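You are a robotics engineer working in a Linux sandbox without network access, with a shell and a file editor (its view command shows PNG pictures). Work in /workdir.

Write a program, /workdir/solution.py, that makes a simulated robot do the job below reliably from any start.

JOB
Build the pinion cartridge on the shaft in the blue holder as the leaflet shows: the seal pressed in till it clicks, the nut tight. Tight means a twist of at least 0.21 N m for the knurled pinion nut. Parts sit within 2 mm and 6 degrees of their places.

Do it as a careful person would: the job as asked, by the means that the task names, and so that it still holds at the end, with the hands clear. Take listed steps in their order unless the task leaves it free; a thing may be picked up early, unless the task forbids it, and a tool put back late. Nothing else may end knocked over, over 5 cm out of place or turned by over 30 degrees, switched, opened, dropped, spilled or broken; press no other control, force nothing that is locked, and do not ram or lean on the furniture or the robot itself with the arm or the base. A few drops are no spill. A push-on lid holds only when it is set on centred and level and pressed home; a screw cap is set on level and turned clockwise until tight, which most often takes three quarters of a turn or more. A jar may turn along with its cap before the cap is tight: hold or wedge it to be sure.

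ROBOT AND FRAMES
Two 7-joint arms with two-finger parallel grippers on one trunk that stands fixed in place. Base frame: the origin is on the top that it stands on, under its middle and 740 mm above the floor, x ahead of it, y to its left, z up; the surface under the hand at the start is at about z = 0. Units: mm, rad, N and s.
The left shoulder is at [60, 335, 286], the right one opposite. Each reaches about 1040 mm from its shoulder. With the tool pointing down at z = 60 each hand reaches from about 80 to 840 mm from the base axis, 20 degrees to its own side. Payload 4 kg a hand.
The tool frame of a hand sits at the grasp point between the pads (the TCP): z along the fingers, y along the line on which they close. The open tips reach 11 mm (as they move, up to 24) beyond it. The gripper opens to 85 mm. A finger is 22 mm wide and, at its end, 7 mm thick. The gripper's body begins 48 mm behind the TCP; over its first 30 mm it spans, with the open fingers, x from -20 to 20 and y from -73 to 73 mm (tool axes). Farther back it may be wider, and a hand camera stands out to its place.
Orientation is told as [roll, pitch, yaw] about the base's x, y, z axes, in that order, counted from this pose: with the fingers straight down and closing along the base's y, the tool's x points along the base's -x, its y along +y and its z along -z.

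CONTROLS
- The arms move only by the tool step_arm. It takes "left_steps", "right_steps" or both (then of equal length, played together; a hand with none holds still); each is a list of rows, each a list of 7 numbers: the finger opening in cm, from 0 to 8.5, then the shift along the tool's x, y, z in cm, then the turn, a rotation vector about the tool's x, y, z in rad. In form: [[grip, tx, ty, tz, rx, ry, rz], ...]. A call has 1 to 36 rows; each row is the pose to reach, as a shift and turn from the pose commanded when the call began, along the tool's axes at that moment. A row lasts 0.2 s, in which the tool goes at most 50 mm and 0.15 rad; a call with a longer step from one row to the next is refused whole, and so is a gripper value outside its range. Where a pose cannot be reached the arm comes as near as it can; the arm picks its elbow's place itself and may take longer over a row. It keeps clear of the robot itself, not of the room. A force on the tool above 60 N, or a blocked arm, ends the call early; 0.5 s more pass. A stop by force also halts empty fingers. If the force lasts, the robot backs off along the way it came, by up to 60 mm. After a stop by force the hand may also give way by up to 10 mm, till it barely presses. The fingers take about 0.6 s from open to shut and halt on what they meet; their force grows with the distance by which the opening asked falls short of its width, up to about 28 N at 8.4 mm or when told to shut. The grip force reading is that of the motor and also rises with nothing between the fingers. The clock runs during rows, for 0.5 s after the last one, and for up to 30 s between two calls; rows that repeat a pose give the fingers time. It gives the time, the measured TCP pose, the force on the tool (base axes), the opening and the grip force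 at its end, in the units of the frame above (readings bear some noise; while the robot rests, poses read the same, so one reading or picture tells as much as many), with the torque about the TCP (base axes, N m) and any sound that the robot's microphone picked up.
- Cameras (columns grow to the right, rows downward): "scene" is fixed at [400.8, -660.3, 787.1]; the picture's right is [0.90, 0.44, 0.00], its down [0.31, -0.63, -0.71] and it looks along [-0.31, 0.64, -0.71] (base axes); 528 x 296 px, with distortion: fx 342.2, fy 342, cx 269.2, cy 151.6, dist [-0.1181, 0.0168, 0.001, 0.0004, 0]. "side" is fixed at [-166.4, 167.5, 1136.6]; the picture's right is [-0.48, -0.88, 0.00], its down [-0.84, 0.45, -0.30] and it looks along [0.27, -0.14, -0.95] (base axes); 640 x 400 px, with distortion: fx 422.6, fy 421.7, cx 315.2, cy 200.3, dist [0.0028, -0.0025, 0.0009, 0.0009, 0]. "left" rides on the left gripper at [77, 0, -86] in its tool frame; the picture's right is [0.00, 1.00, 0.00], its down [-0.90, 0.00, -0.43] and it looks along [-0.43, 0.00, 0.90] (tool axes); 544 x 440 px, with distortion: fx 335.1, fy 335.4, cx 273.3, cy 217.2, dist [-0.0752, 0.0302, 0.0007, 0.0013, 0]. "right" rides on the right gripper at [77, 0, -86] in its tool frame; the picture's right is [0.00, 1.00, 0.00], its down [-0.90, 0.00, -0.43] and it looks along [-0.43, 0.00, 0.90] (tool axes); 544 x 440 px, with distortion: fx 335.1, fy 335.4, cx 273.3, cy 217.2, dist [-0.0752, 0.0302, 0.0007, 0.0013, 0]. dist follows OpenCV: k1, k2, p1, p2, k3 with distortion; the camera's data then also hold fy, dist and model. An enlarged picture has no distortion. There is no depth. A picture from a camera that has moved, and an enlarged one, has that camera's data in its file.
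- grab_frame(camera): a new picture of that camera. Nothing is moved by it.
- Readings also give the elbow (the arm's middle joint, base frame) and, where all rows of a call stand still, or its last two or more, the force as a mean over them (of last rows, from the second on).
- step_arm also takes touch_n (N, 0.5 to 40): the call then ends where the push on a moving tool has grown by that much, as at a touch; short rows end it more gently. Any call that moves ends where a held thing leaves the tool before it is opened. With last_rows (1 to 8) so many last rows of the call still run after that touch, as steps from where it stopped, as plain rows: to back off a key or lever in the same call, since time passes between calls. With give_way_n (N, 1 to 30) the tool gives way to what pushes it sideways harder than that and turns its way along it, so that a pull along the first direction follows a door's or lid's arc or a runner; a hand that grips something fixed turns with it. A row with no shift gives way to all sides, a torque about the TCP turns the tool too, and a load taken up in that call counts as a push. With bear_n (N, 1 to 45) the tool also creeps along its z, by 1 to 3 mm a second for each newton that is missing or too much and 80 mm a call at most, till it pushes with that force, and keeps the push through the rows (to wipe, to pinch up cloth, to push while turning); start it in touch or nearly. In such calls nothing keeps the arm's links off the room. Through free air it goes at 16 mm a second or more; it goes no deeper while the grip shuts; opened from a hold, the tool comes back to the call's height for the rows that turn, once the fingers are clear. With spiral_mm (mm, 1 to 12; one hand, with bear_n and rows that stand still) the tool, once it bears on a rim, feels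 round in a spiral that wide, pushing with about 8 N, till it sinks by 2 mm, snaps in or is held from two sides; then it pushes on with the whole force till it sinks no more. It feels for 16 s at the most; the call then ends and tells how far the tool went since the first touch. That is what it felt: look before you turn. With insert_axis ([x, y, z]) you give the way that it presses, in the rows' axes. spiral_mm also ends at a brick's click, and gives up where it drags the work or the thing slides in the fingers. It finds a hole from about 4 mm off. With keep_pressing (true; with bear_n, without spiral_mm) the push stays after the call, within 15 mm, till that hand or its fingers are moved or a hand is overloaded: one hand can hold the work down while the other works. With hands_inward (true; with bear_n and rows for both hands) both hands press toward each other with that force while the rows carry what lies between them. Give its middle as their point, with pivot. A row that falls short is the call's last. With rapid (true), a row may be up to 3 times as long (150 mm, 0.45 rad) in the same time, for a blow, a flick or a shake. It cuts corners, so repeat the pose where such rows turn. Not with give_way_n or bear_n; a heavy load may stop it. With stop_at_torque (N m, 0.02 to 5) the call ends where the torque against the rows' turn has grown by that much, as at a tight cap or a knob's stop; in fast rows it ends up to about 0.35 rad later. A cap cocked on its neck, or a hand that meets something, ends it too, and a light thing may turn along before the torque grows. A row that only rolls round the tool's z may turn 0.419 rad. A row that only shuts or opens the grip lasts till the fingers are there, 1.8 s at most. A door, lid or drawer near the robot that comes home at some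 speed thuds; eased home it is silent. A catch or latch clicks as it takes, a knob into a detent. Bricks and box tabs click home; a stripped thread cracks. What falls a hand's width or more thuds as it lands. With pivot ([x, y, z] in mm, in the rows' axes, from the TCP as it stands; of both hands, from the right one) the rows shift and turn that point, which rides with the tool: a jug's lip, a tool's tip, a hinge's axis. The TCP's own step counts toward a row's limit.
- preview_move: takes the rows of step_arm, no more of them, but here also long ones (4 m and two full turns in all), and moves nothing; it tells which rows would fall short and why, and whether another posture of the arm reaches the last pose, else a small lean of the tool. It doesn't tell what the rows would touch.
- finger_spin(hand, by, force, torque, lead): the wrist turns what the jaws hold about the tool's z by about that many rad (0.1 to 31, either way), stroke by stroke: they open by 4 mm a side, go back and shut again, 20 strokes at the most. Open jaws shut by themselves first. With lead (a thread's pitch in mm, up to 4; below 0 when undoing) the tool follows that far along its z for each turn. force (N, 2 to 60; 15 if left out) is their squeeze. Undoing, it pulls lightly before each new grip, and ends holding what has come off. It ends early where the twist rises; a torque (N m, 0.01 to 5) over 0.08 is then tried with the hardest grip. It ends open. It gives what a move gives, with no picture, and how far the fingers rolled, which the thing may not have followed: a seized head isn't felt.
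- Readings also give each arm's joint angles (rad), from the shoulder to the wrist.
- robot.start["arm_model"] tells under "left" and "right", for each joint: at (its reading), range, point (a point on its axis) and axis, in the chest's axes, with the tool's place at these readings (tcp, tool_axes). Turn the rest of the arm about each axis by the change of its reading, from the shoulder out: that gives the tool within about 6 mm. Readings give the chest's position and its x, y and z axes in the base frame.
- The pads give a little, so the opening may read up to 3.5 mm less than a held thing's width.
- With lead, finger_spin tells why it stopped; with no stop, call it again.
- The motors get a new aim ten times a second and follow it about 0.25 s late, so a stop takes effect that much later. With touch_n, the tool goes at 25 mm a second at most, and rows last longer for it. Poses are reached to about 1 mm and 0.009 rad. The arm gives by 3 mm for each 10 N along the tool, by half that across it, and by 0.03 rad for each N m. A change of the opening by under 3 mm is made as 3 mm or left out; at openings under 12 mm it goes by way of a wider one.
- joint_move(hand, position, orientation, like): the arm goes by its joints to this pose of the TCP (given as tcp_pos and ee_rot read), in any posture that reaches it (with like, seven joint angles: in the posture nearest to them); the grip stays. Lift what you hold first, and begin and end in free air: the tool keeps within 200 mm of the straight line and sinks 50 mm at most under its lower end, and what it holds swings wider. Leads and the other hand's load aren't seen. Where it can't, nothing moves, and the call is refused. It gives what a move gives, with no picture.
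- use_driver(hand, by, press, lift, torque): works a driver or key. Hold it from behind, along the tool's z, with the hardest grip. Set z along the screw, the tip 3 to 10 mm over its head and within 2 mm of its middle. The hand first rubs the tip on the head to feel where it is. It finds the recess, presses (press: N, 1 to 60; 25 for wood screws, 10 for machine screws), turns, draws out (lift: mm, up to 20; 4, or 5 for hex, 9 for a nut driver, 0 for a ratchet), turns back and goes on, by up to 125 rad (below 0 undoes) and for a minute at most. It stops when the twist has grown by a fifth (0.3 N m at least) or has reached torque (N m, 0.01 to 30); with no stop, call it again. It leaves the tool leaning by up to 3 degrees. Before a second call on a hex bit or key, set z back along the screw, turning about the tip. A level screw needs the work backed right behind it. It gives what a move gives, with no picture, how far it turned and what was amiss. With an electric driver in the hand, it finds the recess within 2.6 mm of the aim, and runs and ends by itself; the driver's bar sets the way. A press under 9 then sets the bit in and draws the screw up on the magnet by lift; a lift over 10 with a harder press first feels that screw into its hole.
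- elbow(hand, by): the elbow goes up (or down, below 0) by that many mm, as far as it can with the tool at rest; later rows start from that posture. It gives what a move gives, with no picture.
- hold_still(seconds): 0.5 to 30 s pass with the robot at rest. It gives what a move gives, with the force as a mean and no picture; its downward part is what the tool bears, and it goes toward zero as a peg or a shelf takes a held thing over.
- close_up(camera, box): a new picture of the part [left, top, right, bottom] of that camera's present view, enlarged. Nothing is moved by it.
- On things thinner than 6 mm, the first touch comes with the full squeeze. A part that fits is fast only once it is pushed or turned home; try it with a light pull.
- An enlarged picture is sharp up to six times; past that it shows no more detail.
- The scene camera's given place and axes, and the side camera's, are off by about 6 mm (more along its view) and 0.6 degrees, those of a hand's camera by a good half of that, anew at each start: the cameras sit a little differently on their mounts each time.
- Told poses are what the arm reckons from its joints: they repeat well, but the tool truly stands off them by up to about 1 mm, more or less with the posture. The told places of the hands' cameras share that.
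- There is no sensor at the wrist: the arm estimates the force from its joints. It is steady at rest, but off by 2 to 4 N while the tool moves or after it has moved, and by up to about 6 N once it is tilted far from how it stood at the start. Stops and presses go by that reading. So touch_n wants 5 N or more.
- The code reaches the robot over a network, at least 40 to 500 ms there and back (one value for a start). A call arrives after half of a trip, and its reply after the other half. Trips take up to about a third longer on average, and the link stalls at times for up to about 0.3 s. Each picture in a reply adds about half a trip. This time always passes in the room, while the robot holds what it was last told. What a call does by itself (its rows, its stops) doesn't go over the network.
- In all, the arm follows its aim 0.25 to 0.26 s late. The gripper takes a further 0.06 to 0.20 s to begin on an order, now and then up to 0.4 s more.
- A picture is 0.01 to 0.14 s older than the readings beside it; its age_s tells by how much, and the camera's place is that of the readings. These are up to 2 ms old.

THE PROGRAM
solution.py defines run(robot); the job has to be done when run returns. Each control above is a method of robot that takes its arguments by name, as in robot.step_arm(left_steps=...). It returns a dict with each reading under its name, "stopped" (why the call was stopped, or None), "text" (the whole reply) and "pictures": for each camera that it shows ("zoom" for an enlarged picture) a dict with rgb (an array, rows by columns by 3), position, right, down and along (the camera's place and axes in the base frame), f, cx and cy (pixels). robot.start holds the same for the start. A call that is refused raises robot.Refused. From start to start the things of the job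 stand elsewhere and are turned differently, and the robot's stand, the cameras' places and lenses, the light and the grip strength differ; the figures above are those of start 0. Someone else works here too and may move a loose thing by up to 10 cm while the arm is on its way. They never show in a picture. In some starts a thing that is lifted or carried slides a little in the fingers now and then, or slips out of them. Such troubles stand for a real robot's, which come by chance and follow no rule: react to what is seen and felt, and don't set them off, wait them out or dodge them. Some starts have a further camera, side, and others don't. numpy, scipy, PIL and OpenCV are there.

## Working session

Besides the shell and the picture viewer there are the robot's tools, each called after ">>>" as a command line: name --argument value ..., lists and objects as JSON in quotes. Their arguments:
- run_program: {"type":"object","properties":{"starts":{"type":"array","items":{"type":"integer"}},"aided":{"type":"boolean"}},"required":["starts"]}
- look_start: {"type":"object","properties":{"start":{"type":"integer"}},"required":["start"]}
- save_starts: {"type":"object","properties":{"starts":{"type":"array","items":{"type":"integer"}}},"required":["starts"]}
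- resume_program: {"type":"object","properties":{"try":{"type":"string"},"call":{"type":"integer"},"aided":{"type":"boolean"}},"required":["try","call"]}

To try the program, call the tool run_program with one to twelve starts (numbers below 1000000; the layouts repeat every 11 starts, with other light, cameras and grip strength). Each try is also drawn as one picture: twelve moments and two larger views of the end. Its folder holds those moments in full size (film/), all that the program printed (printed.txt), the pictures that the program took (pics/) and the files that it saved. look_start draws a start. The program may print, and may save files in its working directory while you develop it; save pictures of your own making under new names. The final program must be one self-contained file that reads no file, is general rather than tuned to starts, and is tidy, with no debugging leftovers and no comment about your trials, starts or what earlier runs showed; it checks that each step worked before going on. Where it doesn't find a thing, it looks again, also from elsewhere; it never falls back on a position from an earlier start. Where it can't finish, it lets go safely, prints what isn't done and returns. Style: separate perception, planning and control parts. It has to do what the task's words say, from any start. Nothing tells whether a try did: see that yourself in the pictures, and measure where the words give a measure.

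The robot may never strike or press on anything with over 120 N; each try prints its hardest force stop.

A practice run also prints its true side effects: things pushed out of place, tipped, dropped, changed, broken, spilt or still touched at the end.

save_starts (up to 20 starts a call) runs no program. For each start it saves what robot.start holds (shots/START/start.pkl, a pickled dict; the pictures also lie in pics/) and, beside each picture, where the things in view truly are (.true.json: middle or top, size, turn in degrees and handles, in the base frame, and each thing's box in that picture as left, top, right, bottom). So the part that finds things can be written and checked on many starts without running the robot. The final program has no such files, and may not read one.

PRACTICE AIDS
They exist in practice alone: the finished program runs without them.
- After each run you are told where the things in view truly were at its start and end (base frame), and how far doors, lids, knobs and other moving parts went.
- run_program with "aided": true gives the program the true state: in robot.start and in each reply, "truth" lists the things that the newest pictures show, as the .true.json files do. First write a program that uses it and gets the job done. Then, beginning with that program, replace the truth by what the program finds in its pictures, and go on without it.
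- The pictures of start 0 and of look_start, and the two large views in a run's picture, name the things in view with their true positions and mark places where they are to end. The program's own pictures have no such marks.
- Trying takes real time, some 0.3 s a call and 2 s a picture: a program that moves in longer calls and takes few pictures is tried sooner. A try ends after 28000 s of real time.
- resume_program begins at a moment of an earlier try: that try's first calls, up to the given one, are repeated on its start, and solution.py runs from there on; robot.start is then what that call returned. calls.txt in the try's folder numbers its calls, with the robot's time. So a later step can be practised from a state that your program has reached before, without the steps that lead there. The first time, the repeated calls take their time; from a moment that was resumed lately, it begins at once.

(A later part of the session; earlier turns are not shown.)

```bash
cd /workdir && cat src/plan.py src/tactics.py
```

```text
from dataclasses import dataclass, replace
from scipy.sparse.csgraph import dijkstra
from kin import *

# Balls (x, y, z, radius) in the tool frame that enclose the wrist, the gripper's body and its cameras.
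HAND_BALLS = np.array([
    (0, 0, -310, 52), (0, 0, -265, 46), (0, 0, -220, 45), (0, 0, -175, 45), (0, 0, -135, 42),
    (0, 0, -105, 38), (0, 0, -72, 24), (64, -30, -148, 24), (64, 0, -148, 26), (64, 30, -148, 24),
    (85, 0, -97, 21), (58, 0, -112, 14), (-40, 0, -100, 30)], float)
# The trunk as upright posts (x, y, radius, bottom, top) and its leaning mast as balls.
TRUNK_POSTS = np.array([(0, 0, 52, 0, 65), (0, 0, 34, 0, 104), (44, 0, 30, 76, 104), (-42, 0, 30, 76, 104),
                        (-85, 0, 38, 76, 120)], float)
# The column under each shoulder; the robot keeps a wider berth of its front.
COLUMN_POSTS = np.array([(0, 0, 48, 0, 290), (8, 0, 51, 0, 290)], float)
MAST_BALLS = np.vstack([np.linspace((0, 0, 110, 27), (-161, 0, 715, 30), 20), (-114, 0, 818, 95)])
NO_POSTS = np.zeros((0, 5))


def hand_balls(opening, load=None):
    """The hand with its fingers at this opening, and a load (radius, depth below the tips) if any."""
    half, tip = opening / 2, tip_reach(opening)
    finger = np.array([(0, 26 + half / 2, -62, 24), (0, half + 13, tip - 46, 19)] + [
        (x, half + y, tip - z, r) for x, y, z, r in
        ((-5, 5, 20, 9), (5, 5, 20, 9), (-6.5, 3.5, 6, 6), (6.5, 3.5, 6, 6))])
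    balls = [HAND_BALLS, finger, finger * [1, -1, 1, 1]]
    if load is not None:
        radius, depth = load
        balls.append([((radius - 8) * np.cos(a), (radius - 8) * np.sin(a), tip + depth - 6, 10)
                      for a in np.arange(10) * np.pi / 5])
    return np.vstack(balls)


def parked(roll):
    """Postures with the hand well above the bench, facing all ways."""
    shapes = ((0.15, 1.65, 1.34), (-0.1, 1.45, 1.79), (0.35, 1.3, 1.49), (-0.15, 0.9, 1.9), (0.15, 0.4, 0.5))
    return np.array([(turn, a, 0, b, 0, c, np.clip(roll, -2.6, 2.6))
                     for turn in np.radians(np.arange(-160, 161, 20)) for a, b, c in shapes])


def post_gap(points, posts):
    """Distance of points (..., 3) from each upright post."""
    across = np.hypot(points[..., None, 0] - posts[:, 0], points[..., None, 1] - posts[:, 1]) - posts[:, 2]
    along = np.maximum(posts[:, 3] - points[..., None, 2], points[..., None, 2] - posts[:, 4])
    return np.hypot(np.maximum(across, 0), np.maximum(along, 0)) + np.minimum(np.maximum(across, along), 0)


def ball_gap(points, balls):
    square = (points ** 2).sum(-1)[..., None] - 2 * points @ balls[:, :3].T + (balls[:, :3] ** 2).sum(1)
    return np.sqrt(np.maximum(square, 0)) - balls[:, 3]


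@dataclass
class Stance:
    """A way for one hand to do something: the tool's place and axes and the arm's posture at each waypoint."""
    hand: str
    yaw: float
    lean: float
    points: np.ndarray
    turns: np.ndarray
    postures: np.ndarray
    cost: float


class Planner:
    """Chooses postures and joint paths that keep clear of the robot, the work and the room."""

    def __init__(self, start):
        self.arms = {h: Kinematics(start['arm_model'][h], start['chest position']) for h in HANDS}
        self.posture = {h: np.array(start[h + '_joint angles']) for h in HANDS}
        self.fixed_posts = np.vstack([TRUNK_POSTS] + [
            COLUMN_POSTS + (*kin.shoulder[:2], 0, 0, 0) for kin in self.arms.values()])
        self.random = np.random.default_rng(0)
        self.things = NO_POSTS
        self.tower = NO_POSTS
        self.whim = 0.0          # weight of chance in the choice of stances, raised to try a step another way
        self.missed = []         # postures to which no way was found
        self.floor = 140.0
        self.strip = np.array([0., 300.])
        self.room = np.array([[-60., -450.], [480., 450.]])
        for hand in HANDS:
            centres, radii = self.balls(hand, self.posture[hand], hand_balls(85))
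            self.allow(centres[0, :, :2] - radii[:, None] - 30)
            self.allow(centres[0, :, :2] + radii[:, None] + 30)

    def allow(self, points):
        """Widen the floor area within which the arms may move."""
        points = np.vstack([self.room, points])
        self.room = np.array([points.min(0), points.max(0)])

    def balls(self, hand, q, shape):
        places, _, tcp, axes = self.arms[hand].forward(q)
        share = np.linspace(0, 1, 7)[:, None]
        upper = places[:, 1, None] + share * (places[:, 3] - places[:, 1])[:, None]
        fore = places[:, 3, None] + share[1:-1] * (places[:, 5] - places[:, 3])[:, None]
        tool = tcp[:, None] + shape[:, :3] @ axes.transpose(0, 2, 1)
        radii = np.concatenate([[56, 52, 47, 47, 47, 47, 56, 50, 45, 45, 45, 48], shape[:, 3]])
        return np.concatenate([upper, fore, tool], 1), radii

    def body(self, hand, q):
        centres, radii = self.balls(hand, q, hand_balls(85))
        return np.column_stack([centres.reshape(-1, 3), np.tile(radii, len(centres))])

    def gap(self, hand, q, shape, posts, others=None, table=False):
        """Least clearance of each posture; others are further balls, such as the other arm."""
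        centres, radii = self.balls(hand, q, shape)
        other = self.arms[HANDS[hand == 'left']]
        balls = np.vstack([MAST_BALLS, (*other.shoulder, 58)] + ([] if others is None else [others]))
        gaps = np.minimum(ball_gap(centres, balls).min(-1), (self.room[1] - centres[..., :2]).min(-1))
        gaps = np.minimum(gaps, (centres[..., :2] - self.room[0]).min(-1))
        # The leaflet's stand may rise beyond the parts, on either side of the bench.
        beyond = np.maximum(centres[..., 0] - self.strip[1], self.strip[0] - centres[..., 0])
        gaps = np.minimum(gaps, np.maximum(0.45 * centres[..., 2] - 0.89 * beyond, centres[..., 2] - 270))
        low = slice(7, None)
        gaps[:, low] = np.minimum(gaps[:, low], post_gap(centres[:, low], np.vstack([self.fixed_posts, posts])).min(-1))
        own = np.linalg.norm(centres[:, 12:, None] - centres[:, None, :5], axis=-1) - radii[:5]
        gaps[:, 12:] = np.minimum(gaps[:, 12:], own.min(-1))
        if table:
            gaps = np.minimum(gaps, centres[..., 2] - self.floor)
        return (gaps - radii).min(1)

    def stances(self, hand, yaws, leans, waypoints, shape, posts, penalty=None):
        """Workable stances, cheapest first; waypoints(axes, leans) gives the TCP's places and the tool's axes."""
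        kin = self.arms[hand]
        yaws, leans = (a.ravel() for a in np.meshgrid(yaws, leans))
        axes = rot(yaws[:, None] * UP) @ TOOL_DOWN @ rot(leans[:, None] * [0, 1, 0])
        points, turns = waypoints(axes[:, None], leans[:, None])
        turns = np.broadcast_to(turns, points.shape + (3,))
        extra = self.whim * self.random.random(len(yaws)) + (0 if penalty is None else penalty(leans))
        pick, swivel, wrist = (a.ravel() for a in np.meshgrid(
            np.arange(len(yaws)), np.radians([0, -20, 20, -45, 45]), [0, 1]))
        reach = np.linalg.norm(points - kin.hand * turns[..., 2] - kin.shoulder, axis=-1)
        within = ((reach > 235) & (reach < kin.upper + kin.fore + 5)).all(1)[pick]
        if not within.any():
            return []
        pick, swivel = pick[within], swivel[within]
        q = kin.seeds(points[pick, 0], turns[pick, 0], swivel, wrist[within])
        keep = kin.slack(q) > -0.03
        pick, q, cost = pick[keep], q[keep, None], (extra[pick] + 1.2 * np.abs(swivel))[keep]
        gap = np.full(len(pick), np.inf)
        for k in range(points.shape[1]):
            if not len(pick):
                return []
            step, miss = kin.solve(q[:, -1], points[pick, k], turns[pick, k], 6)
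            gap = np.minimum(gap, self.gap(hand, step, shape, posts))
            keep = (miss < 0.5) & (kin.slack(step) > 0.03) & (step[:, 3] > 0.25) & (gap > 2)
            q = np.concatenate([q, step[:, None]], 1)[keep]
            pick, cost, gap = pick[keep], cost[keep], gap[keep]
        q = q[:, 1:]
        cost = (cost + 8 * np.maximum(0.25 - kin.slack(q).min(1), 0) + 4 * np.maximum(0.7 - q[:, :, 3].min(1), 0)
                + 3 * np.maximum(1 - gap / 20, 0) ** 2 + 2 * np.maximum(0.25 - np.abs(q[:, :, 1::4]).min((1, 2)), 0)
                + 0.7 * (q[:, 0, 5] < 0))
        return [Stance(hand, yaws[pick[i]], leans[pick[i]], points[pick[i]], turns[pick[i]], q[i], cost[i])
                for i in np.argsort(cost)]

    @staticmethod
    def travel(a, b):
        change = np.abs(np.asarray(a) - b)
        return 0.3 * change.max(-1) + 0.15 * change.sum(-1)

    def misses(self, stance):
        return sum(np.abs(stance.postures[0] - posture).max() < 0.2 for posture in self.missed)

    def effort(self, stance):
        """The stance's own cost together with that of the way to it."""
        return stance.cost + 0.35 * self.travel(stance.postures[0], self.posture[stance.hand]) + 6 * self.misses(stance)

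    def route(self, hand, goal, shape, posts):
        """Postures whose straight joins lead clear from the present posture to the goal, or None."""
        kin, start = self.arms[hand], self.posture[hand]
        idle = HANDS[hand == 'left']
        others = self.body(idle, self.posture[idle])

        def gap(q):
            return self.gap(hand, q, shape, posts, others, table=True)
        ends = np.array([start, goal])
        end_gaps = gap(ends)

        def passes(a, b, margin):
            line = np.linspace(a, b, int(np.abs(a - b).max() / 0.04) + 2)
            away = np.abs(line[:, None] - ends).max(-1)
            return (gap(line) >= np.minimum(margin, (end_gaps - 3 + 60 * away).min(1))).all()
        _, _, tcp, axes = kin.forward(ends)
        raised = np.vstack([kin.solve(ends, tcp + rise * UP, axes, 6)[0] for rise in (50, 110, 200)])
        for margin, count in ((25, 0), (25, 150), (12, 500)):
            drawn = start + self.random.random((count, 1)) * (goal - start)
            drawn += self.random.normal(0, 1, (count, 7)) * self.random.uniform(0.1, 0.7, (count, 1))
            nodes = np.vstack([raised, drawn, parked(ends[:, 6].mean())[:count]])
            nodes = np.vstack([ends, nodes[(kin.slack(nodes) > 0.06) & (nodes[:, 3] > 0.25) & (gap(nodes) > margin)]])
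            lengths, checked = self.travel(nodes[:, None], nodes) + 0.2, set()
            for _ in range(400):
                total, before = dijkstra(lengths, indices=0, return_predecessors=True)
                if np.isinf(total[1]):
                    break
                chain = [1]
                while chain[0]:
                    chain.insert(0, before[chain[0]])
                for a, b in zip(chain, chain[1:]):
                    if (a, b) not in checked and not passes(nodes[a], nodes[b], margin):
                        lengths[a, b] = lengths[b, a] = np.inf
                        break
                    checked.add((a, b))
                else:
                    return self.split(hand, nodes[chain])
        return None

    def split(self, hand, nodes):
        """Cut the joins until the tool stays near the straight line between the ends of each."""
        legs = []
        for a, b in zip(nodes, nodes[1:]):
            tcp = self.arms[hand].forward(np.linspace(a, b, 11))[2]
            bulge = np.linalg.norm(tcp - np.linspace(tcp[0], tcp[-1], 11), axis=1).max()
            direct = bulge < 140 and tcp[:, 2].min() > min(tcp[0, 2], tcp[-1, 2]) - 30
            legs += [b] if direct else self.split(hand, [a, (a + b) / 2, b])
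        return legs

    def rests(self, hand, busy):
        """Resting postures of a hand that leave room for the other arm's postures, best first."""
        others = self.body(HANDS[hand == 'left'], busy)
        now = self.posture[hand]
        q = np.vstack([now, parked(now[6])])
        centres, radii = self.balls(hand, q, hand_balls(85))
        apart = (ball_gap(centres[:, 2:], others).min(-1) - radii[2:]).min(1)
        clear = self.gap(hand, q, hand_balls(85), np.vstack([self.things, self.tower]), table=True)
        clear[0] = np.inf
        inward = np.maximum(1 - centres[:, -1, 1] / self.arms[hand].shoulder[1], 0)
        cost = self.travel(q, now) + 6 * np.maximum(1 - apart / 110, 0) ** 2
        cost[1:] += 0.5 + inward[1:] + (centres[1:, -1, 2] > 800)
        return [q[i] for i in np.argsort(cost) if apart[i] > 12 and clear[i] > 20]
from bench import *

ALL_YAWS = np.radians(np.arange(-180, 180, 15))
FINE_YAWS = np.radians(np.arange(-180, 180, 10))
RIB_YAWS = FINE_YAWS[np.abs(np.cos(FINE_YAWS)) > 0.75]
LOOK_LEANS = np.radians([30, 26, 34, 38])
CRAMPED_LEANS = np.radians([30, 36, 42, 48])
SHIFT_LEANS = np.radians([-30, -25, -20, -10, 0, 10, 20, 25, 30, 40])
SPIN_LEANS = np.radians([0, -3, 3, -5, 5, -7, 7, -10, 10])
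LOW_LEANS = np.radians([-45, 64])       # beyond these, the hand's body meets the bench
SIXTH = np.pi / 3
NUT_FIRST_TURN = 1.1
NUDGE_TURN = 0.6
HOOK_DEPTH = 4.0


def hold_offset(axes, leans, part):
    """From the part's foot to the TCP, so that the lower corners of the pads grip it a little past its middle."""
    slope = np.maximum(np.abs(np.tan(leans)), 1e-6)
    past = np.minimum(part.bite / slope, PAD_HALF_WIDTH * np.cos(leans))
    side = np.where(leans >= 0, 1., -1.)[..., None]
    corner = (part.hold - past * slope)[..., None] * UP - side * past[..., None] * unit(axes[..., 0] * [1, 1, 0])
    return corner + side * PAD_HALF_WIDTH * axes[..., 0] - tip_reach(part.gripped) * axes[..., 2]


class Tactics:
    """Chooses the hand and the stance for each step of the job."""

    def __init__(self, planner, bench):
        self.planner, self.bench = planner, bench

    def upright(self, hand, part, foot, rises, yaws, leans, posts, twists=0):
        """Stances that hold the part level at these heights above foot, turned by twists about its axis."""
        rises, twists = np.broadcast_arrays(rises, twists)

        def waypoints(axes, leans):
            turns = rot(twists[:, None] * UP) @ axes
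            return foot + hold_offset(turns, leans + 0 * rises, part) + rises[:, None] * UP, turns
        return self.planner.stances(hand, yaws, leans, waypoints, hand_balls(part.opening), posts,
                                    lambda leans: 6 * (not part.turn) * np.abs(leans - np.radians(part.leans[0])))

    def cornered(self, hand, corners, yaws, leans, opening, posts, twists=0):
        """Stances with the lower corners of the leaning finger tips about these points, turned there by twists."""
        def waypoints(axes, leans):
            turns = rot(np.broadcast_to(twists, len(corners))[:, None] * UP) @ axes
            return (corners - 2.5 * unit(turns[..., 0] * [1, 1, 0]) + PAD_HALF_WIDTH * turns[..., 0]
                    - tip_reach(opening) * turns[..., 2]), turns
        return self.planner.stances(hand, yaws, leans, waypoints, hand_balls(opening), posts,
                                    lambda leans: 12 * np.abs(leans - LOOK_LEANS[0]))

    def on_bench(self, hand, part, foot, leans):
        """Stances to take or to leave a loose part: above it, half way down, and round it."""
        posts = np.vstack([self.bench.posts(without=part), self.planner.tower])
        rises = (part.height - part.hold + 45, 15, 0)
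        if foot[2] > 11:
            # On a rib, a part is best taken with the fingers closing squarely across that.
            square = self.bench.board_yaw()
            stances = [replace(stance, cost=stance.cost + 14 * max(abs(wrap(stance.yaw - square, np.pi)) - 0.35, 0))
                       for stance in self.upright(hand, part, foot, rises, square + RIB_YAWS, leans, posts)]
            return sorted(stances, key=lambda stance: stance.cost)
        posts = np.vstack([posts, self.bench.rib_posts()])
        if part.heading is None:
            return self.upright(hand, part, foot, rises, FINE_YAWS, leans, posts)
        # From its side, a part comes up with the end on top over which the wrist leans.
        stances = self.upright(hand, part, foot, rises, part.heading + np.array([0, np.pi]), leans, posts)
        return [stance for stance in stances if (stance.lean > 0) == (np.cos(stance.yaw - part.heading) > 0)]

    def on_shaft(self, hand, part, yaws, leans):
        """Stances to bring a part down over the shaft; for the nut, to give it its first turn too."""
        posts = np.vstack([self.bench.posts(without=part), self.bench.shaft_posts()])
        twists = (0, 0, -NUT_FIRST_TURN / 2, -NUT_FIRST_TURN) if part is NUT else 0
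        rises = (165, 130, 130, 130) if part is NUT else (165, 130, part.lowest)
        return self.upright(hand, part, self.bench.axis, rises, yaws, leans, posts, twists)

    def followed(self, firsts, seconds):
        """Those first stances that a second one can follow at the same lean, with the cost of that added."""
        found = []
        for lean in {second.lean for second in seconds}:
            matching = [second for second in seconds if second.lean == lean][:30]
            for first in [first for first in firsts if first.lean == lean][:40]:
                onward = min(second.cost + 0.4 * self.planner.travel(first.postures[0], second.postures[0])
                             for second in matching)
                found.append(replace(first, cost=first.cost + onward))
        return found

    def best_hand(self, options, ready):
        """From one list of stances for each hand, the one with the best stance; ready are the hands already in use."""
        return min(options, key=lambda stances: min(
            (self.planner.effort(stance) + (stance.hand not in ready) for stance in stances), default=np.inf))

    def carry(self, part, foot, ready):
        """One hand's stances to take a part from foot: to the shaft, or, if it has fallen over, to be tipped up."""
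        leans = np.radians(part.leans)
        options = [self.on_bench(hand, part, foot, leans) for hand in HANDS]
        return self.best_hand(options if part.turn else [
            takes and self.followed(takes, self.on_shaft(hand, part, ALL_YAWS, leans))
            for hand, takes in zip(HANDS, options)], ready)

    def shift(self, part, spot, leans, ready):
        """One hand's stances to take a part from where it lies to another spot."""
        options = [self.on_bench(hand, part, self.bench.places[part], leans) for hand in HANDS]
        return self.best_hand([takes and self.followed(takes, self.on_bench(hand, part, spot, leans))
                               for hand, takes in zip(HANDS, options)], ready)

    def relay(self, part, ready):
        """Stances to take a part that is awkward to reach, and a spot for it that is not."""
        bench = self.bench
        for spot in bench.free_ribs() if part.shelf else bench.free_spots(part, bench.places[part])[:48:4]:
            stances = self.shift(part, spot, SHIFT_LEANS, ready)
            if stances and self.carry(part, spot, ready):
                return stances, spot
        return [], None

    def drag(self, part, ready):
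        """Stances that hook the shut finger tips into the bore of a hemmed-in part, and a spot to draw it to."""
        foot, posts = self.bench.places[part], self.bench.all_posts(without=part)
        for spot in self.bench.free_spots(part, foot)[:40:2]:
            room = post_gap(np.linspace(foot, spot, 16) + UP, posts).min(1)
            if room.min() < min(room[0] - 1, part.radius + 4) or not self.carry(part, spot, ready):
                continue
            corners = np.array([foot + 45 * UP, foot, spot, spot + 45 * UP]) + (part.height - HOOK_DEPTH) * UP
            yaws = np.arctan2(*(spot - foot)[1::-1]) + np.radians(np.arange(-60, 61, 15))
            options = [self.cornered(hand, corners, yaws, CRAMPED_LEANS, 0, posts) for hand in HANDS]
            stances = self.best_hand(options, ready)
            if stances:
                return stances, spot
        return [], None

    def settle(self, hand, part, lean):
        """Stances to lower a fallen part, taken at this lean, tipped up till it touches the bench; and the spot."""
        lean = np.clip(lean + np.radians(-part.turn if lean > 0 else part.turn), *LOW_LEANS)
        tipped, foot = replace(part, hold=2.5, bite=1.5, height=30, heading=None), self.bench.last_places[part]
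        for spot in [*self.bench.free_spots(part, foot, 45)[::2], *self.bench.free_spots(part, foot)[::2], foot]:
            stances = self.on_bench(hand, tipped, spot, [lean])
            if stances:
                return stances, spot
        return [], None

    def above(self, part, ready):
        """Stances with the camera above a loose part."""
        corners = self.bench.places[part] + np.outer([part.height + 55], UP)
        return self.best_hand([self.cornered(hand, corners, ALL_YAWS, CRAMPED_LEANS, 60, self.bench.all_posts())
                               for hand in HANDS], ready)

    def over_shaft(self, hands, heights, opening, twists=0):
        """Stances with the finger tips on either side of the shaft at these heights and the camera above it."""
        corners = self.bench.axis + np.outer(heights, UP)
        posts = np.vstack([self.bench.posts(), self.bench.shaft_posts()[:1]])
        return [stance for hand in hands
                for stance in self.cornered(hand, corners, ALL_YAWS, LOOK_LEANS, opening, posts, twists)]

    def round_nut(self, ready):
        """Stances as upright as may be, in which the wrist is free to roll both ways with the nut in the jaws."""
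        for sweep in (1.3, 0.8, 0.4):
            rolls = rot(np.array([0, 0, 0.5, 1, 0, -0.5, -1])[:, None] * sweep * UP)
            rises = np.array([175] + [131] * 6)[:, None] * UP

            def waypoints(axes, leans):
                return self.bench.axis + rises - (tip_reach(NUT.width) - 6) * axes[..., 2], axes @ rolls
            stances = [stance for hand in HANDS for stance in self.planner.stances(
                hand, ALL_YAWS, SPIN_LEANS, waypoints, hand_balls(NUT.width + 16), self.bench.posts(),
                lambda leans: 25 * np.abs(leans) + (hand not in ready))]
            if stances:
                return stances
        return []

    def round_tip(self, hand):
        """Stances that show the shaft's tip to the hand's camera from several sides and distances."""
        sights = np.array([(10, 0, 62)] * 4 + [(10, 35, 62), (10, -35, 62), (-10, 0, 125)], float)
        posts = np.vstack([self.planner.things, self.planner.tower])
        for least_lean, roll in ((15, 0.55), (15, 0.3), (0, 0.55), (0, 0.3)):
            rolls = rot(np.array([0, roll, 0, -roll, 0, 0, 0])[:, None] * UP)

            def waypoints(axes, leans):
                turns = axes @ rolls
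                return self.bench.tip - (turns @ sights[..., None])[..., 0], turns
            stances = self.planner.stances(hand, ALL_YAWS, np.radians(np.arange(least_lean, 41, 5)), waypoints,
                                           hand_balls(85), posts, lambda leans: 5 * np.abs(leans - LOOK_LEANS[0]))
            if stances:
                return stances
        return []
```

```bash
cd /workdir && cat src/control.py src/scout.py
```

```text
from plan import *
from parts import *


TOUCH = 6.0


class Trouble(Exception):
    """A step did not work out; the caller may try it another way."""


class Refusal(Trouble):
    """The robot did not accept a call."""


class Dropped(Trouble):
    """The held part has left the fingers."""


class Arm:
    """Moves one hand in the base frame and keeps its latest readings."""

    def __init__(self, robot, planner, hand):
        self.robot, self.planner, self.hand = robot, planner, hand
        self.reading = robot.start
        self.aim, self.aim_axes = self.tcp, self.axes
        self.opening = min(self.width, 85.0)
        self.part = None
        self.lean = 0.0
        self.sounds = ''

    @property
    def tcp(self):
        return np.array(self.reading[self.hand + '_tcp_pos'], float)

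    @property
    def axes(self):
        return from_rpy(self.reading[self.hand + '_ee_rot'])

    @property
    def width(self):
        return self.reading[self.hand + '_gripper_width']

    @property
    def force(self):
        return np.array(self.reading[self.hand + '_ft_force'], float)

    def holds(self, part):
        """Whether something keeps the fingers from closing; a soft part lets them close, but not without force."""
        if part.soft:
            return self.reading[self.hand + '_grip_force'] > 0.9
        return self.width > part.width - part.squeeze + 4

    def call(self, control, **arguments):
        try:
            self.reading = getattr(self.robot, control)(**arguments)
        except self.robot.Refused as refusal:
            raise Refusal(f'{control} was refused: {refusal}') from None
        for hand in HANDS:
            self.planner.posture[hand] = np.array(self.reading[hand + '_joint angles'])
        self.sounds += self.reading.get('heard') or ''
        stopped = self.reading['stopped']
        if self.part and ('left the tool' in (stopped or '') or not self.holds(self.part)):
            self.aim, self.aim_axes = self.tcp, self.axes
            raise Dropped(f'the {self.part.name} slipped out of the fingers')
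        return stopped

    def rows(self, poses):
        back = self.aim_axes.T
        return [[float(v) for v in (self.opening / 10, *(back @ (tcp - self.aim) / 10), *rotvec(back @ axes))]
                for tcp, axes in poses]

    def follow(self, poses, **options):
        """Run through the poses, one a row; returns why it stopped early, or None."""
        stopped = self.call('step_arm', **{self.hand + '_steps': self.rows(poses)}, **options)
        if stopped or 'bear_n' in options or np.linalg.norm(self.tcp - poses[-1][0]) > 3:
            line = poses[-1][0] - self.aim
            line = unit(line) if np.linalg.norm(line) > 0.5 else UP
            reached = self.aim + line * (line @ (self.tcp - self.aim))
            self.aim = reached if np.linalg.norm(reached - self.tcp) < 1.5 else self.tcp
            if np.linalg.norm(rotvec(self.aim_axes.T @ self.axes)) > 0.015:
                self.aim_axes = self.axes
        else:
            self.aim, self.aim_axes = poses[-1]
        return stopped

    def line(self, tcp, axes=None, speed=150.0, spin=0.6, eased=False):
        """Poses along the straight line to a pose, at speed mm/s and spin rad/s; eased, they start and end softly."""
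        turn = np.zeros(3) if axes is None else rotvec(axes @ self.aim_axes.T)
        count = max(np.linalg.norm(tcp - self.aim) / speed, np.linalg.norm(turn) / spin) / 0.2
        shares = np.linspace(0, 1, int(np.clip(np.ceil(1.5 * count + 3 if eased else count), 1, 36)) + 1)[1:]
        return [(self.aim + (tcp - self.aim) * share, rot(turn * share) @ self.aim_axes)
                for share in (shares ** 2 * (3 - 2 * shares) if eased else shares)]

    def move(self, tcp, axes=None, speed=150.0, spin=0.6):
        """A straight move through free air."""
        stopped = self.follow(self.line(tcp, axes, speed, spin, eased=self.part is not None))
        if stopped or np.linalg.norm(self.tcp - tcp) > 6:
            raise Trouble(f'the {self.hand} hand did not get to its aim: {stopped}')

    def rise(self, height, speed=120.0):
        """Go straight up to this height, or as far as the arm can."""
        for _ in range(3):
            poses = self.line(np.append(self.aim[:2], height), speed=speed, eased=self.part is not None)
            if height < self.aim[2] + 1 or not self.follow(poses):
                return

    def feel(self, tcp, speed=12.0):
        """Go slowly toward a point; returns whether something was touched on the way."""
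        return self.follow(self.line(tcp, speed=speed), touch_n=TOUCH) is not None

    def wind(self, height, size):
        """Feel down to this height in small circles, so that a close fit finds its way before it catches."""
        shares, top = np.linspace(0, 1, 37)[1:], self.aim
        radii = size * np.minimum(1, 9 * np.minimum(shares, 1 - shares))
        angles = 9 * np.pi * shares
        shifts = np.stack([radii * np.cos(angles), radii * np.sin(angles), shares * (height - top[2])], 1)
        self.follow([(top + shift, self.aim_axes) for shift in shifts], touch_n=TOUCH)

    def bear(self, force, poses=None):
        """Push straight down with this force, while standing still or running through the poses."""
        self.follow(poses or [(self.aim, self.aim_axes)] * 8, bear_n=force, insert_axis=(-UP @ self.aim_axes).tolist())

    def arc(self, centre, angles):
        """Poses turned by these angles about the upright through centre."""
        return [(centre + turn @ (self.aim - centre), turn @ self.aim_axes) for turn in rot(np.outer(angles, UP))]

    def stirring(self, centre, size, turn=0.0):
        """Poses that circle by up to size mm and rock about the upright through centre, and turn on by turn rad."""
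        shares = np.linspace(0, 1, 17)[1:]
        angles = 2 * np.pi * shares
        shifts = size * np.sin(angles / 2)[:, None] * np.stack([np.cos(2 * angles), np.sin(2 * angles), 0 * angles], 1)
        poses = self.arc(centre, 0.13 * size * np.sin(angles) + turn * shares)
        return [(tcp + shift, axes) for (tcp, axes), shift in zip(poses, shifts)]

    def grip(self, opening):
        if abs(opening - self.opening) > 0.5:
            self.opening = float(np.clip(opening, 0, 85))
            self.follow([(self.aim, self.aim_axes)] * 2)

    def grasp(self, part, lean):
        """Close the fingers on a part, and check that they have it."""
        self.grip(part.width - part.squeeze)
        if not (self.holds(part) and (part.soft or -4 < self.width - part.width < 1.5)):
            raise Trouble(f'the fingers closed to {self.width:.0f} mm, which is not its width')
        self.part, self.lean = part, lean

    def release(self):
        """Open the fingers just clear of the held part."""
        part, self.part = self.part, None
        self.grip(part.opening)

    def spin(self, angle, torque):
        """Turn a nut on with the wrist; returns how far the fingers rolled and whether the torque was reached."""
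        stopped = self.call('finger_spin', hand=self.hand, by=angle, force=20, torque=torque, lead=NUT_PITCH) or ''
        self.aim, self.aim_axes, self.opening = self.tcp, self.axes, self.width
        return abs(self.reading['fingers rolled']), 'twist' in stopped

    def glide(self, posture):
        """Take the tool in rows along the path that it has when the joints go straight to this posture."""
        start = self.planner.posture[self.hand]
        path = np.linspace(start, posture, int(np.abs(posture - start).sum() / 0.045) + 2)
        poses = list(zip(*self.planner.arms[self.hand].forward(path)[2:]))
        for first in range(0, len(poses), 36):
            if self.follow(poses[first:first + 36]) or np.linalg.norm(self.tcp - poses[:first + 36][-1][0]) > 6:
                raise Trouble(f'the {self.hand} arm fell short on its way')

    def swing(self, posture):
        """Go by the joints to this posture; close by the robot's own body, where that is refused, go in rows."""
        _, _, tcp, axes = self.planner.arms[self.hand].forward(posture)
        try:
            stopped = self.call('joint_move', hand=self.hand, position=tcp[0].tolist(),
                                orientation=to_rpy(axes[0]).tolist(), like=posture.tolist())
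        except Refusal:
            if (posture * self.planner.posture[self.hand])[1::4].min() < 0.03:
                raise
            return self.glide(posture)
        self.aim, self.aim_axes = (self.tcp, self.axes) if stopped else (tcp[0], axes[0])
        if stopped or np.linalg.norm(self.tcp - tcp[0]) > 6:
            raise Trouble(f'the {self.hand} arm was stopped on its way: {stopped}')

    def travel(self, posture):
        """Find a clear way to the posture and take it."""
        planner = self.planner
        if np.abs(posture - planner.posture[self.hand]).max() < 0.004:
            return
        shape = hand_balls(self.width, self.part and (self.part.radius, max(self.part.hold, 0)))
        legs = planner.route(self.hand, posture, shape, np.vstack([planner.things, planner.tower]))
        if legs is None:
            raise Trouble(f'no clear way for the {self.hand} arm')
        for leg in legs:
            self.swing(leg)
from control import *
from vision import *
from tactics import *


class Scout:
    """Takes the hands, and with them the cameras, to where they are needed."""

    def __init__(self, robot, planner, arms, bench, tactics):
        self.robot, self.planner, self.arms, self.bench, self.tactics = robot, planner, arms, bench, tactics
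        self.mounts = {}

    def go(self, arm, postures):
        """Take the arm to the first of these postures, after moving the other one out of the way of all."""
        idle = self.arms[HANDS[arm.hand == 'left']]
        way = np.linspace(self.planner.posture[arm.hand], postures[0], 5)
        for rest in self.planner.rests(idle.hand, np.vstack([way[1:], postures]))[:4]:
            with suppress(Trouble):
                idle.travel(rest)
                break
        arm.travel(postures[0])

    def take(self, stances, opening=None):
        """Go to the start of the best stance to which there is a way; returns its arm and the stance."""
        for _ in range(min(len(stances), 5)):
            stance = min(stances, key=self.planner.effort)
            arm = self.arms[stance.hand]
            try:
                arm.grip(arm.opening if opening is None else opening)
                self.go(arm, stance.postures)
                return arm, stance
            except Dropped:
                raise
            except Trouble:
                log('take failed', sys.exc_info()[1], stance.postures[0])  # dbg
                self.planner.missed.append(stance.postures[0])
        raise Trouble('no arm can get there')

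    def reach(self, stances, opening):
        """Like take, for an empty hand, whose camera is calibrated first if need be."""
        if stances and stances[0].hand not in self.mounts:
            self.calibrate(stances[0].hand)
        return self.take(stances, opening)

    def look(self, arm, point=None, radius=None):
        """A picture from the resting hand; enlarged about a point if one is given."""
        arm.call('hold_still', seconds=0.5)
        return self.picture(arm, point, radius)

    def picture(self, arm, point=None, radius=None):
        pose = camera_pose(arm.tcp, arm.axes, self.mounts.get(arm.hand, np.zeros(6)))
        if point is None:
            return View(self.robot.grab_frame(camera=arm.hand)['pictures'][arm.hand], pose)
        whole = View(self.robot.start['pictures'][arm.hand], pose)
        size = np.array(whole.rgb.shape[1::-1])
        half = size / 2 * np.clip(2 * radius * whole.scale(point) / size[1], 1 / 6, 0.99)
        middle = np.clip(whole.project(point), half, size - half)
        box = [int(round(v)) for v in (*(middle - half), *(middle + half))]
        return View(self.robot.close_up(camera=arm.hand, box=box)['pictures']['zoom'], pose)

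    def outlooks(self, hand):
        """Random postures from which the hand's camera looks down on the bench, with the camera's poses."""
        planner, kin, count = self.planner, self.planner.arms[hand], 1500
        draw = planner.random.uniform
        tcp = draw((*planner.room[0], 235), (*planner.room[1], 310), (count, 3))
        axes = rot(draw(-np.pi, np.pi, (count, 1)) * UP) @ TOOL_DOWN @ rot(draw(0.15, 0.7, (count, 1)) * [0, 1, 0])
        reach = np.linalg.norm(tcp - kin.hand * axes[:, :, 2] - kin.shoulder, axis=1)
        q = kin.seeds(tcp, axes, *np.zeros((2, count)))[(reach > 250) & (reach < 710)]
        q = q[kin.slack(q) > 0.15]
        q = q[planner.gap(hand, q, hand_balls(85), np.vstack([planner.things, planner.tower]), table=True) > 30]
        _, _, tcp, axes = kin.forward(q)
        return q, tcp + axes @ CAMERA_PLACE, axes @ CAMERA_AXES

    def chances(self, eyes, cameras, spots, hand=None):
        """The chance that a thing at each spot is made out from each camera pose; with hand, past the robot too."""
        rays = spots - eyes[:, None]
        x, y, z = np.moveaxis(rays @ cameras, -1, 0)
        framed = (np.abs(x) < 0.72 * z) & (y > -0.56 * z) & ((y < 0.08 * z) | (y < 0.42 * z) & (np.abs(x) < 0.22 * z))
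        chance = framed * np.interp(-unit(rays)[..., 2], np.cos(np.radians([48, 38, 24])), [0, 0.5, 0.92])
        if hand:
            idle = HANDS[hand == 'left']
            bodies = np.vstack([self.planner.body(idle, self.planner.posture[idle]), MAST_BALLS])
            posts = np.vstack([self.planner.fixed_posts, self.planner.tower])
            for eye, row in zip(eyes, chance):
                line = eye + np.linspace(0.1, 0.97, 12)[:, None] * (spots[row > 0] - eye)[:, None]
                row[row > 0] *= np.minimum(post_gap(line, posts).min((1, 2)), ball_gap(line, bodies).min((1, 2))) > 15
        return chance

    def next_outlook(self, spots, weights):
        """Move one of the cameras to where it stands to find the most for the way; returns its arm."""
        planner, options = self.planner, []
        for hand in HANDS:
            q, eyes, cameras = self.outlooks(hand)
            way = 1.5 + planner.travel(q, planner.posture[hand])
            best = np.argsort(-(self.chances(eyes, cameras, spots) @ weights) / way)[:40]
            gains = self.chances(eyes[best], cameras[best], spots, hand) @ weights / way[best]
            options += [(gain, hand, posture) for gain, posture in zip(gains, q[best])]
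        for _, hand, posture in sorted(options, key=lambda option: -option[0])[:10]:
            with suppress(Trouble):
                self.arms[hand].grip(85)
                self.go(self.arms[hand], posture[None])
                return self.arms[hand]
        raise Trouble('there is no place to look from')

    def scan(self, arm, view, parts):
        """Take a close look at whatever in the view may be one of these parts, and note where they lie."""
        bench, tried = self.bench, []
        for near in candidates(view, bench.ways_to_lie(parts)):
            known = tried + list(bench.places.values())
            if any(np.hypot(*(near - foot)[:2]) < 22 for foot in known) or not bench.may_hold_part(near):
                continue
            tried.append(near)
            part, foot, score = recognise(self.picture(arm, near + 15 * UP, 48), near, bench.ways_to_lie(LEAFLET_ORDER))
            if score > (0.85 if part in bench.places else 0.52) and part not in bench.fitted:
                fallen = part in bench.first_places and foot[2] < part.shelf / 2
                bench.note(part, view.level(foot, 0.0 if fallen else part.shelf))
            if all(part in bench.places for part in parts):
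                return

    def search(self, parts, views=12):
        """Look over the bench, from one place after another, till the holder and these parts are found."""
        bench = self.bench
        spots = np.mgrid[-150:520:30, -900:901:30, 10:11].reshape(3, -1).T.astype(float)
        spots = spots[post_gap(spots, self.planner.fixed_posts).min(1) > 15]
        unseen = np.ones(len(spots))
        for _ in range(views):
            missing = [part for part in parts if part not in bench.places]
            if bench.tip is not None and not missing:
                return
            weights = unseen * bench.likelihood(spots, missing)
            wanted = weights > 0.02 * weights.max()
            arm = self.next_outlook(spots[wanted], weights[wanted])
            view = self.look(arm)
            holder = find_holder(view) if bench.tip is None else None
            log('survey', arm.hand, view.eye, holder)  # dbg
            if holder:
                bench.note_holder(*holder)
            self.scan(arm, view, missing)
            unseen *= 1 - self.chances(view.eye[None], view.axes[None], spots, arm.hand)[0]

    def calibrate(self, hand):
        """Learn how the hand's camera sits, from several views of the shaft's tip, if that is within its reach."""
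        stances = self.tactics.round_tip(hand)
        if not stances:
            return
        arm, stance = self.take(stances, 85)
        tip, shots = self.bench.tip, []
        for k, (tcp, axes) in enumerate(zip(stance.points, stance.turns)):
            arm.move(tcp, axes)
            if k == 2:
                continue
            view = self.look(arm, tip, 18 if shots else 30)
            seen = locate(view, TIP_RINGS, tip, 8 if shots else 16, (-5, 0, 5), rise=10)
            log('calib', seen.foot, seen.match)  # dbg
            if seen.match > 0.7:
                tip = seen.foot
                shots.append((arm.tcp, arm.axes, (seen.foot - view.eye) @ view.axes))
        mount, tip, agreeing = fit_mount(shots) if shots else (None, None, 0)
        log('calibrated', hand, len(shots), mount, tip, agreeing)  # dbg
        if agreeing < 5:
            raise Trouble("the shaft's tip did not show clearly")
        self.mounts[hand] = mount
        self.bench.tip = np.append(tip[:2], SHAFT_TOP)
        self.bench.update()
```

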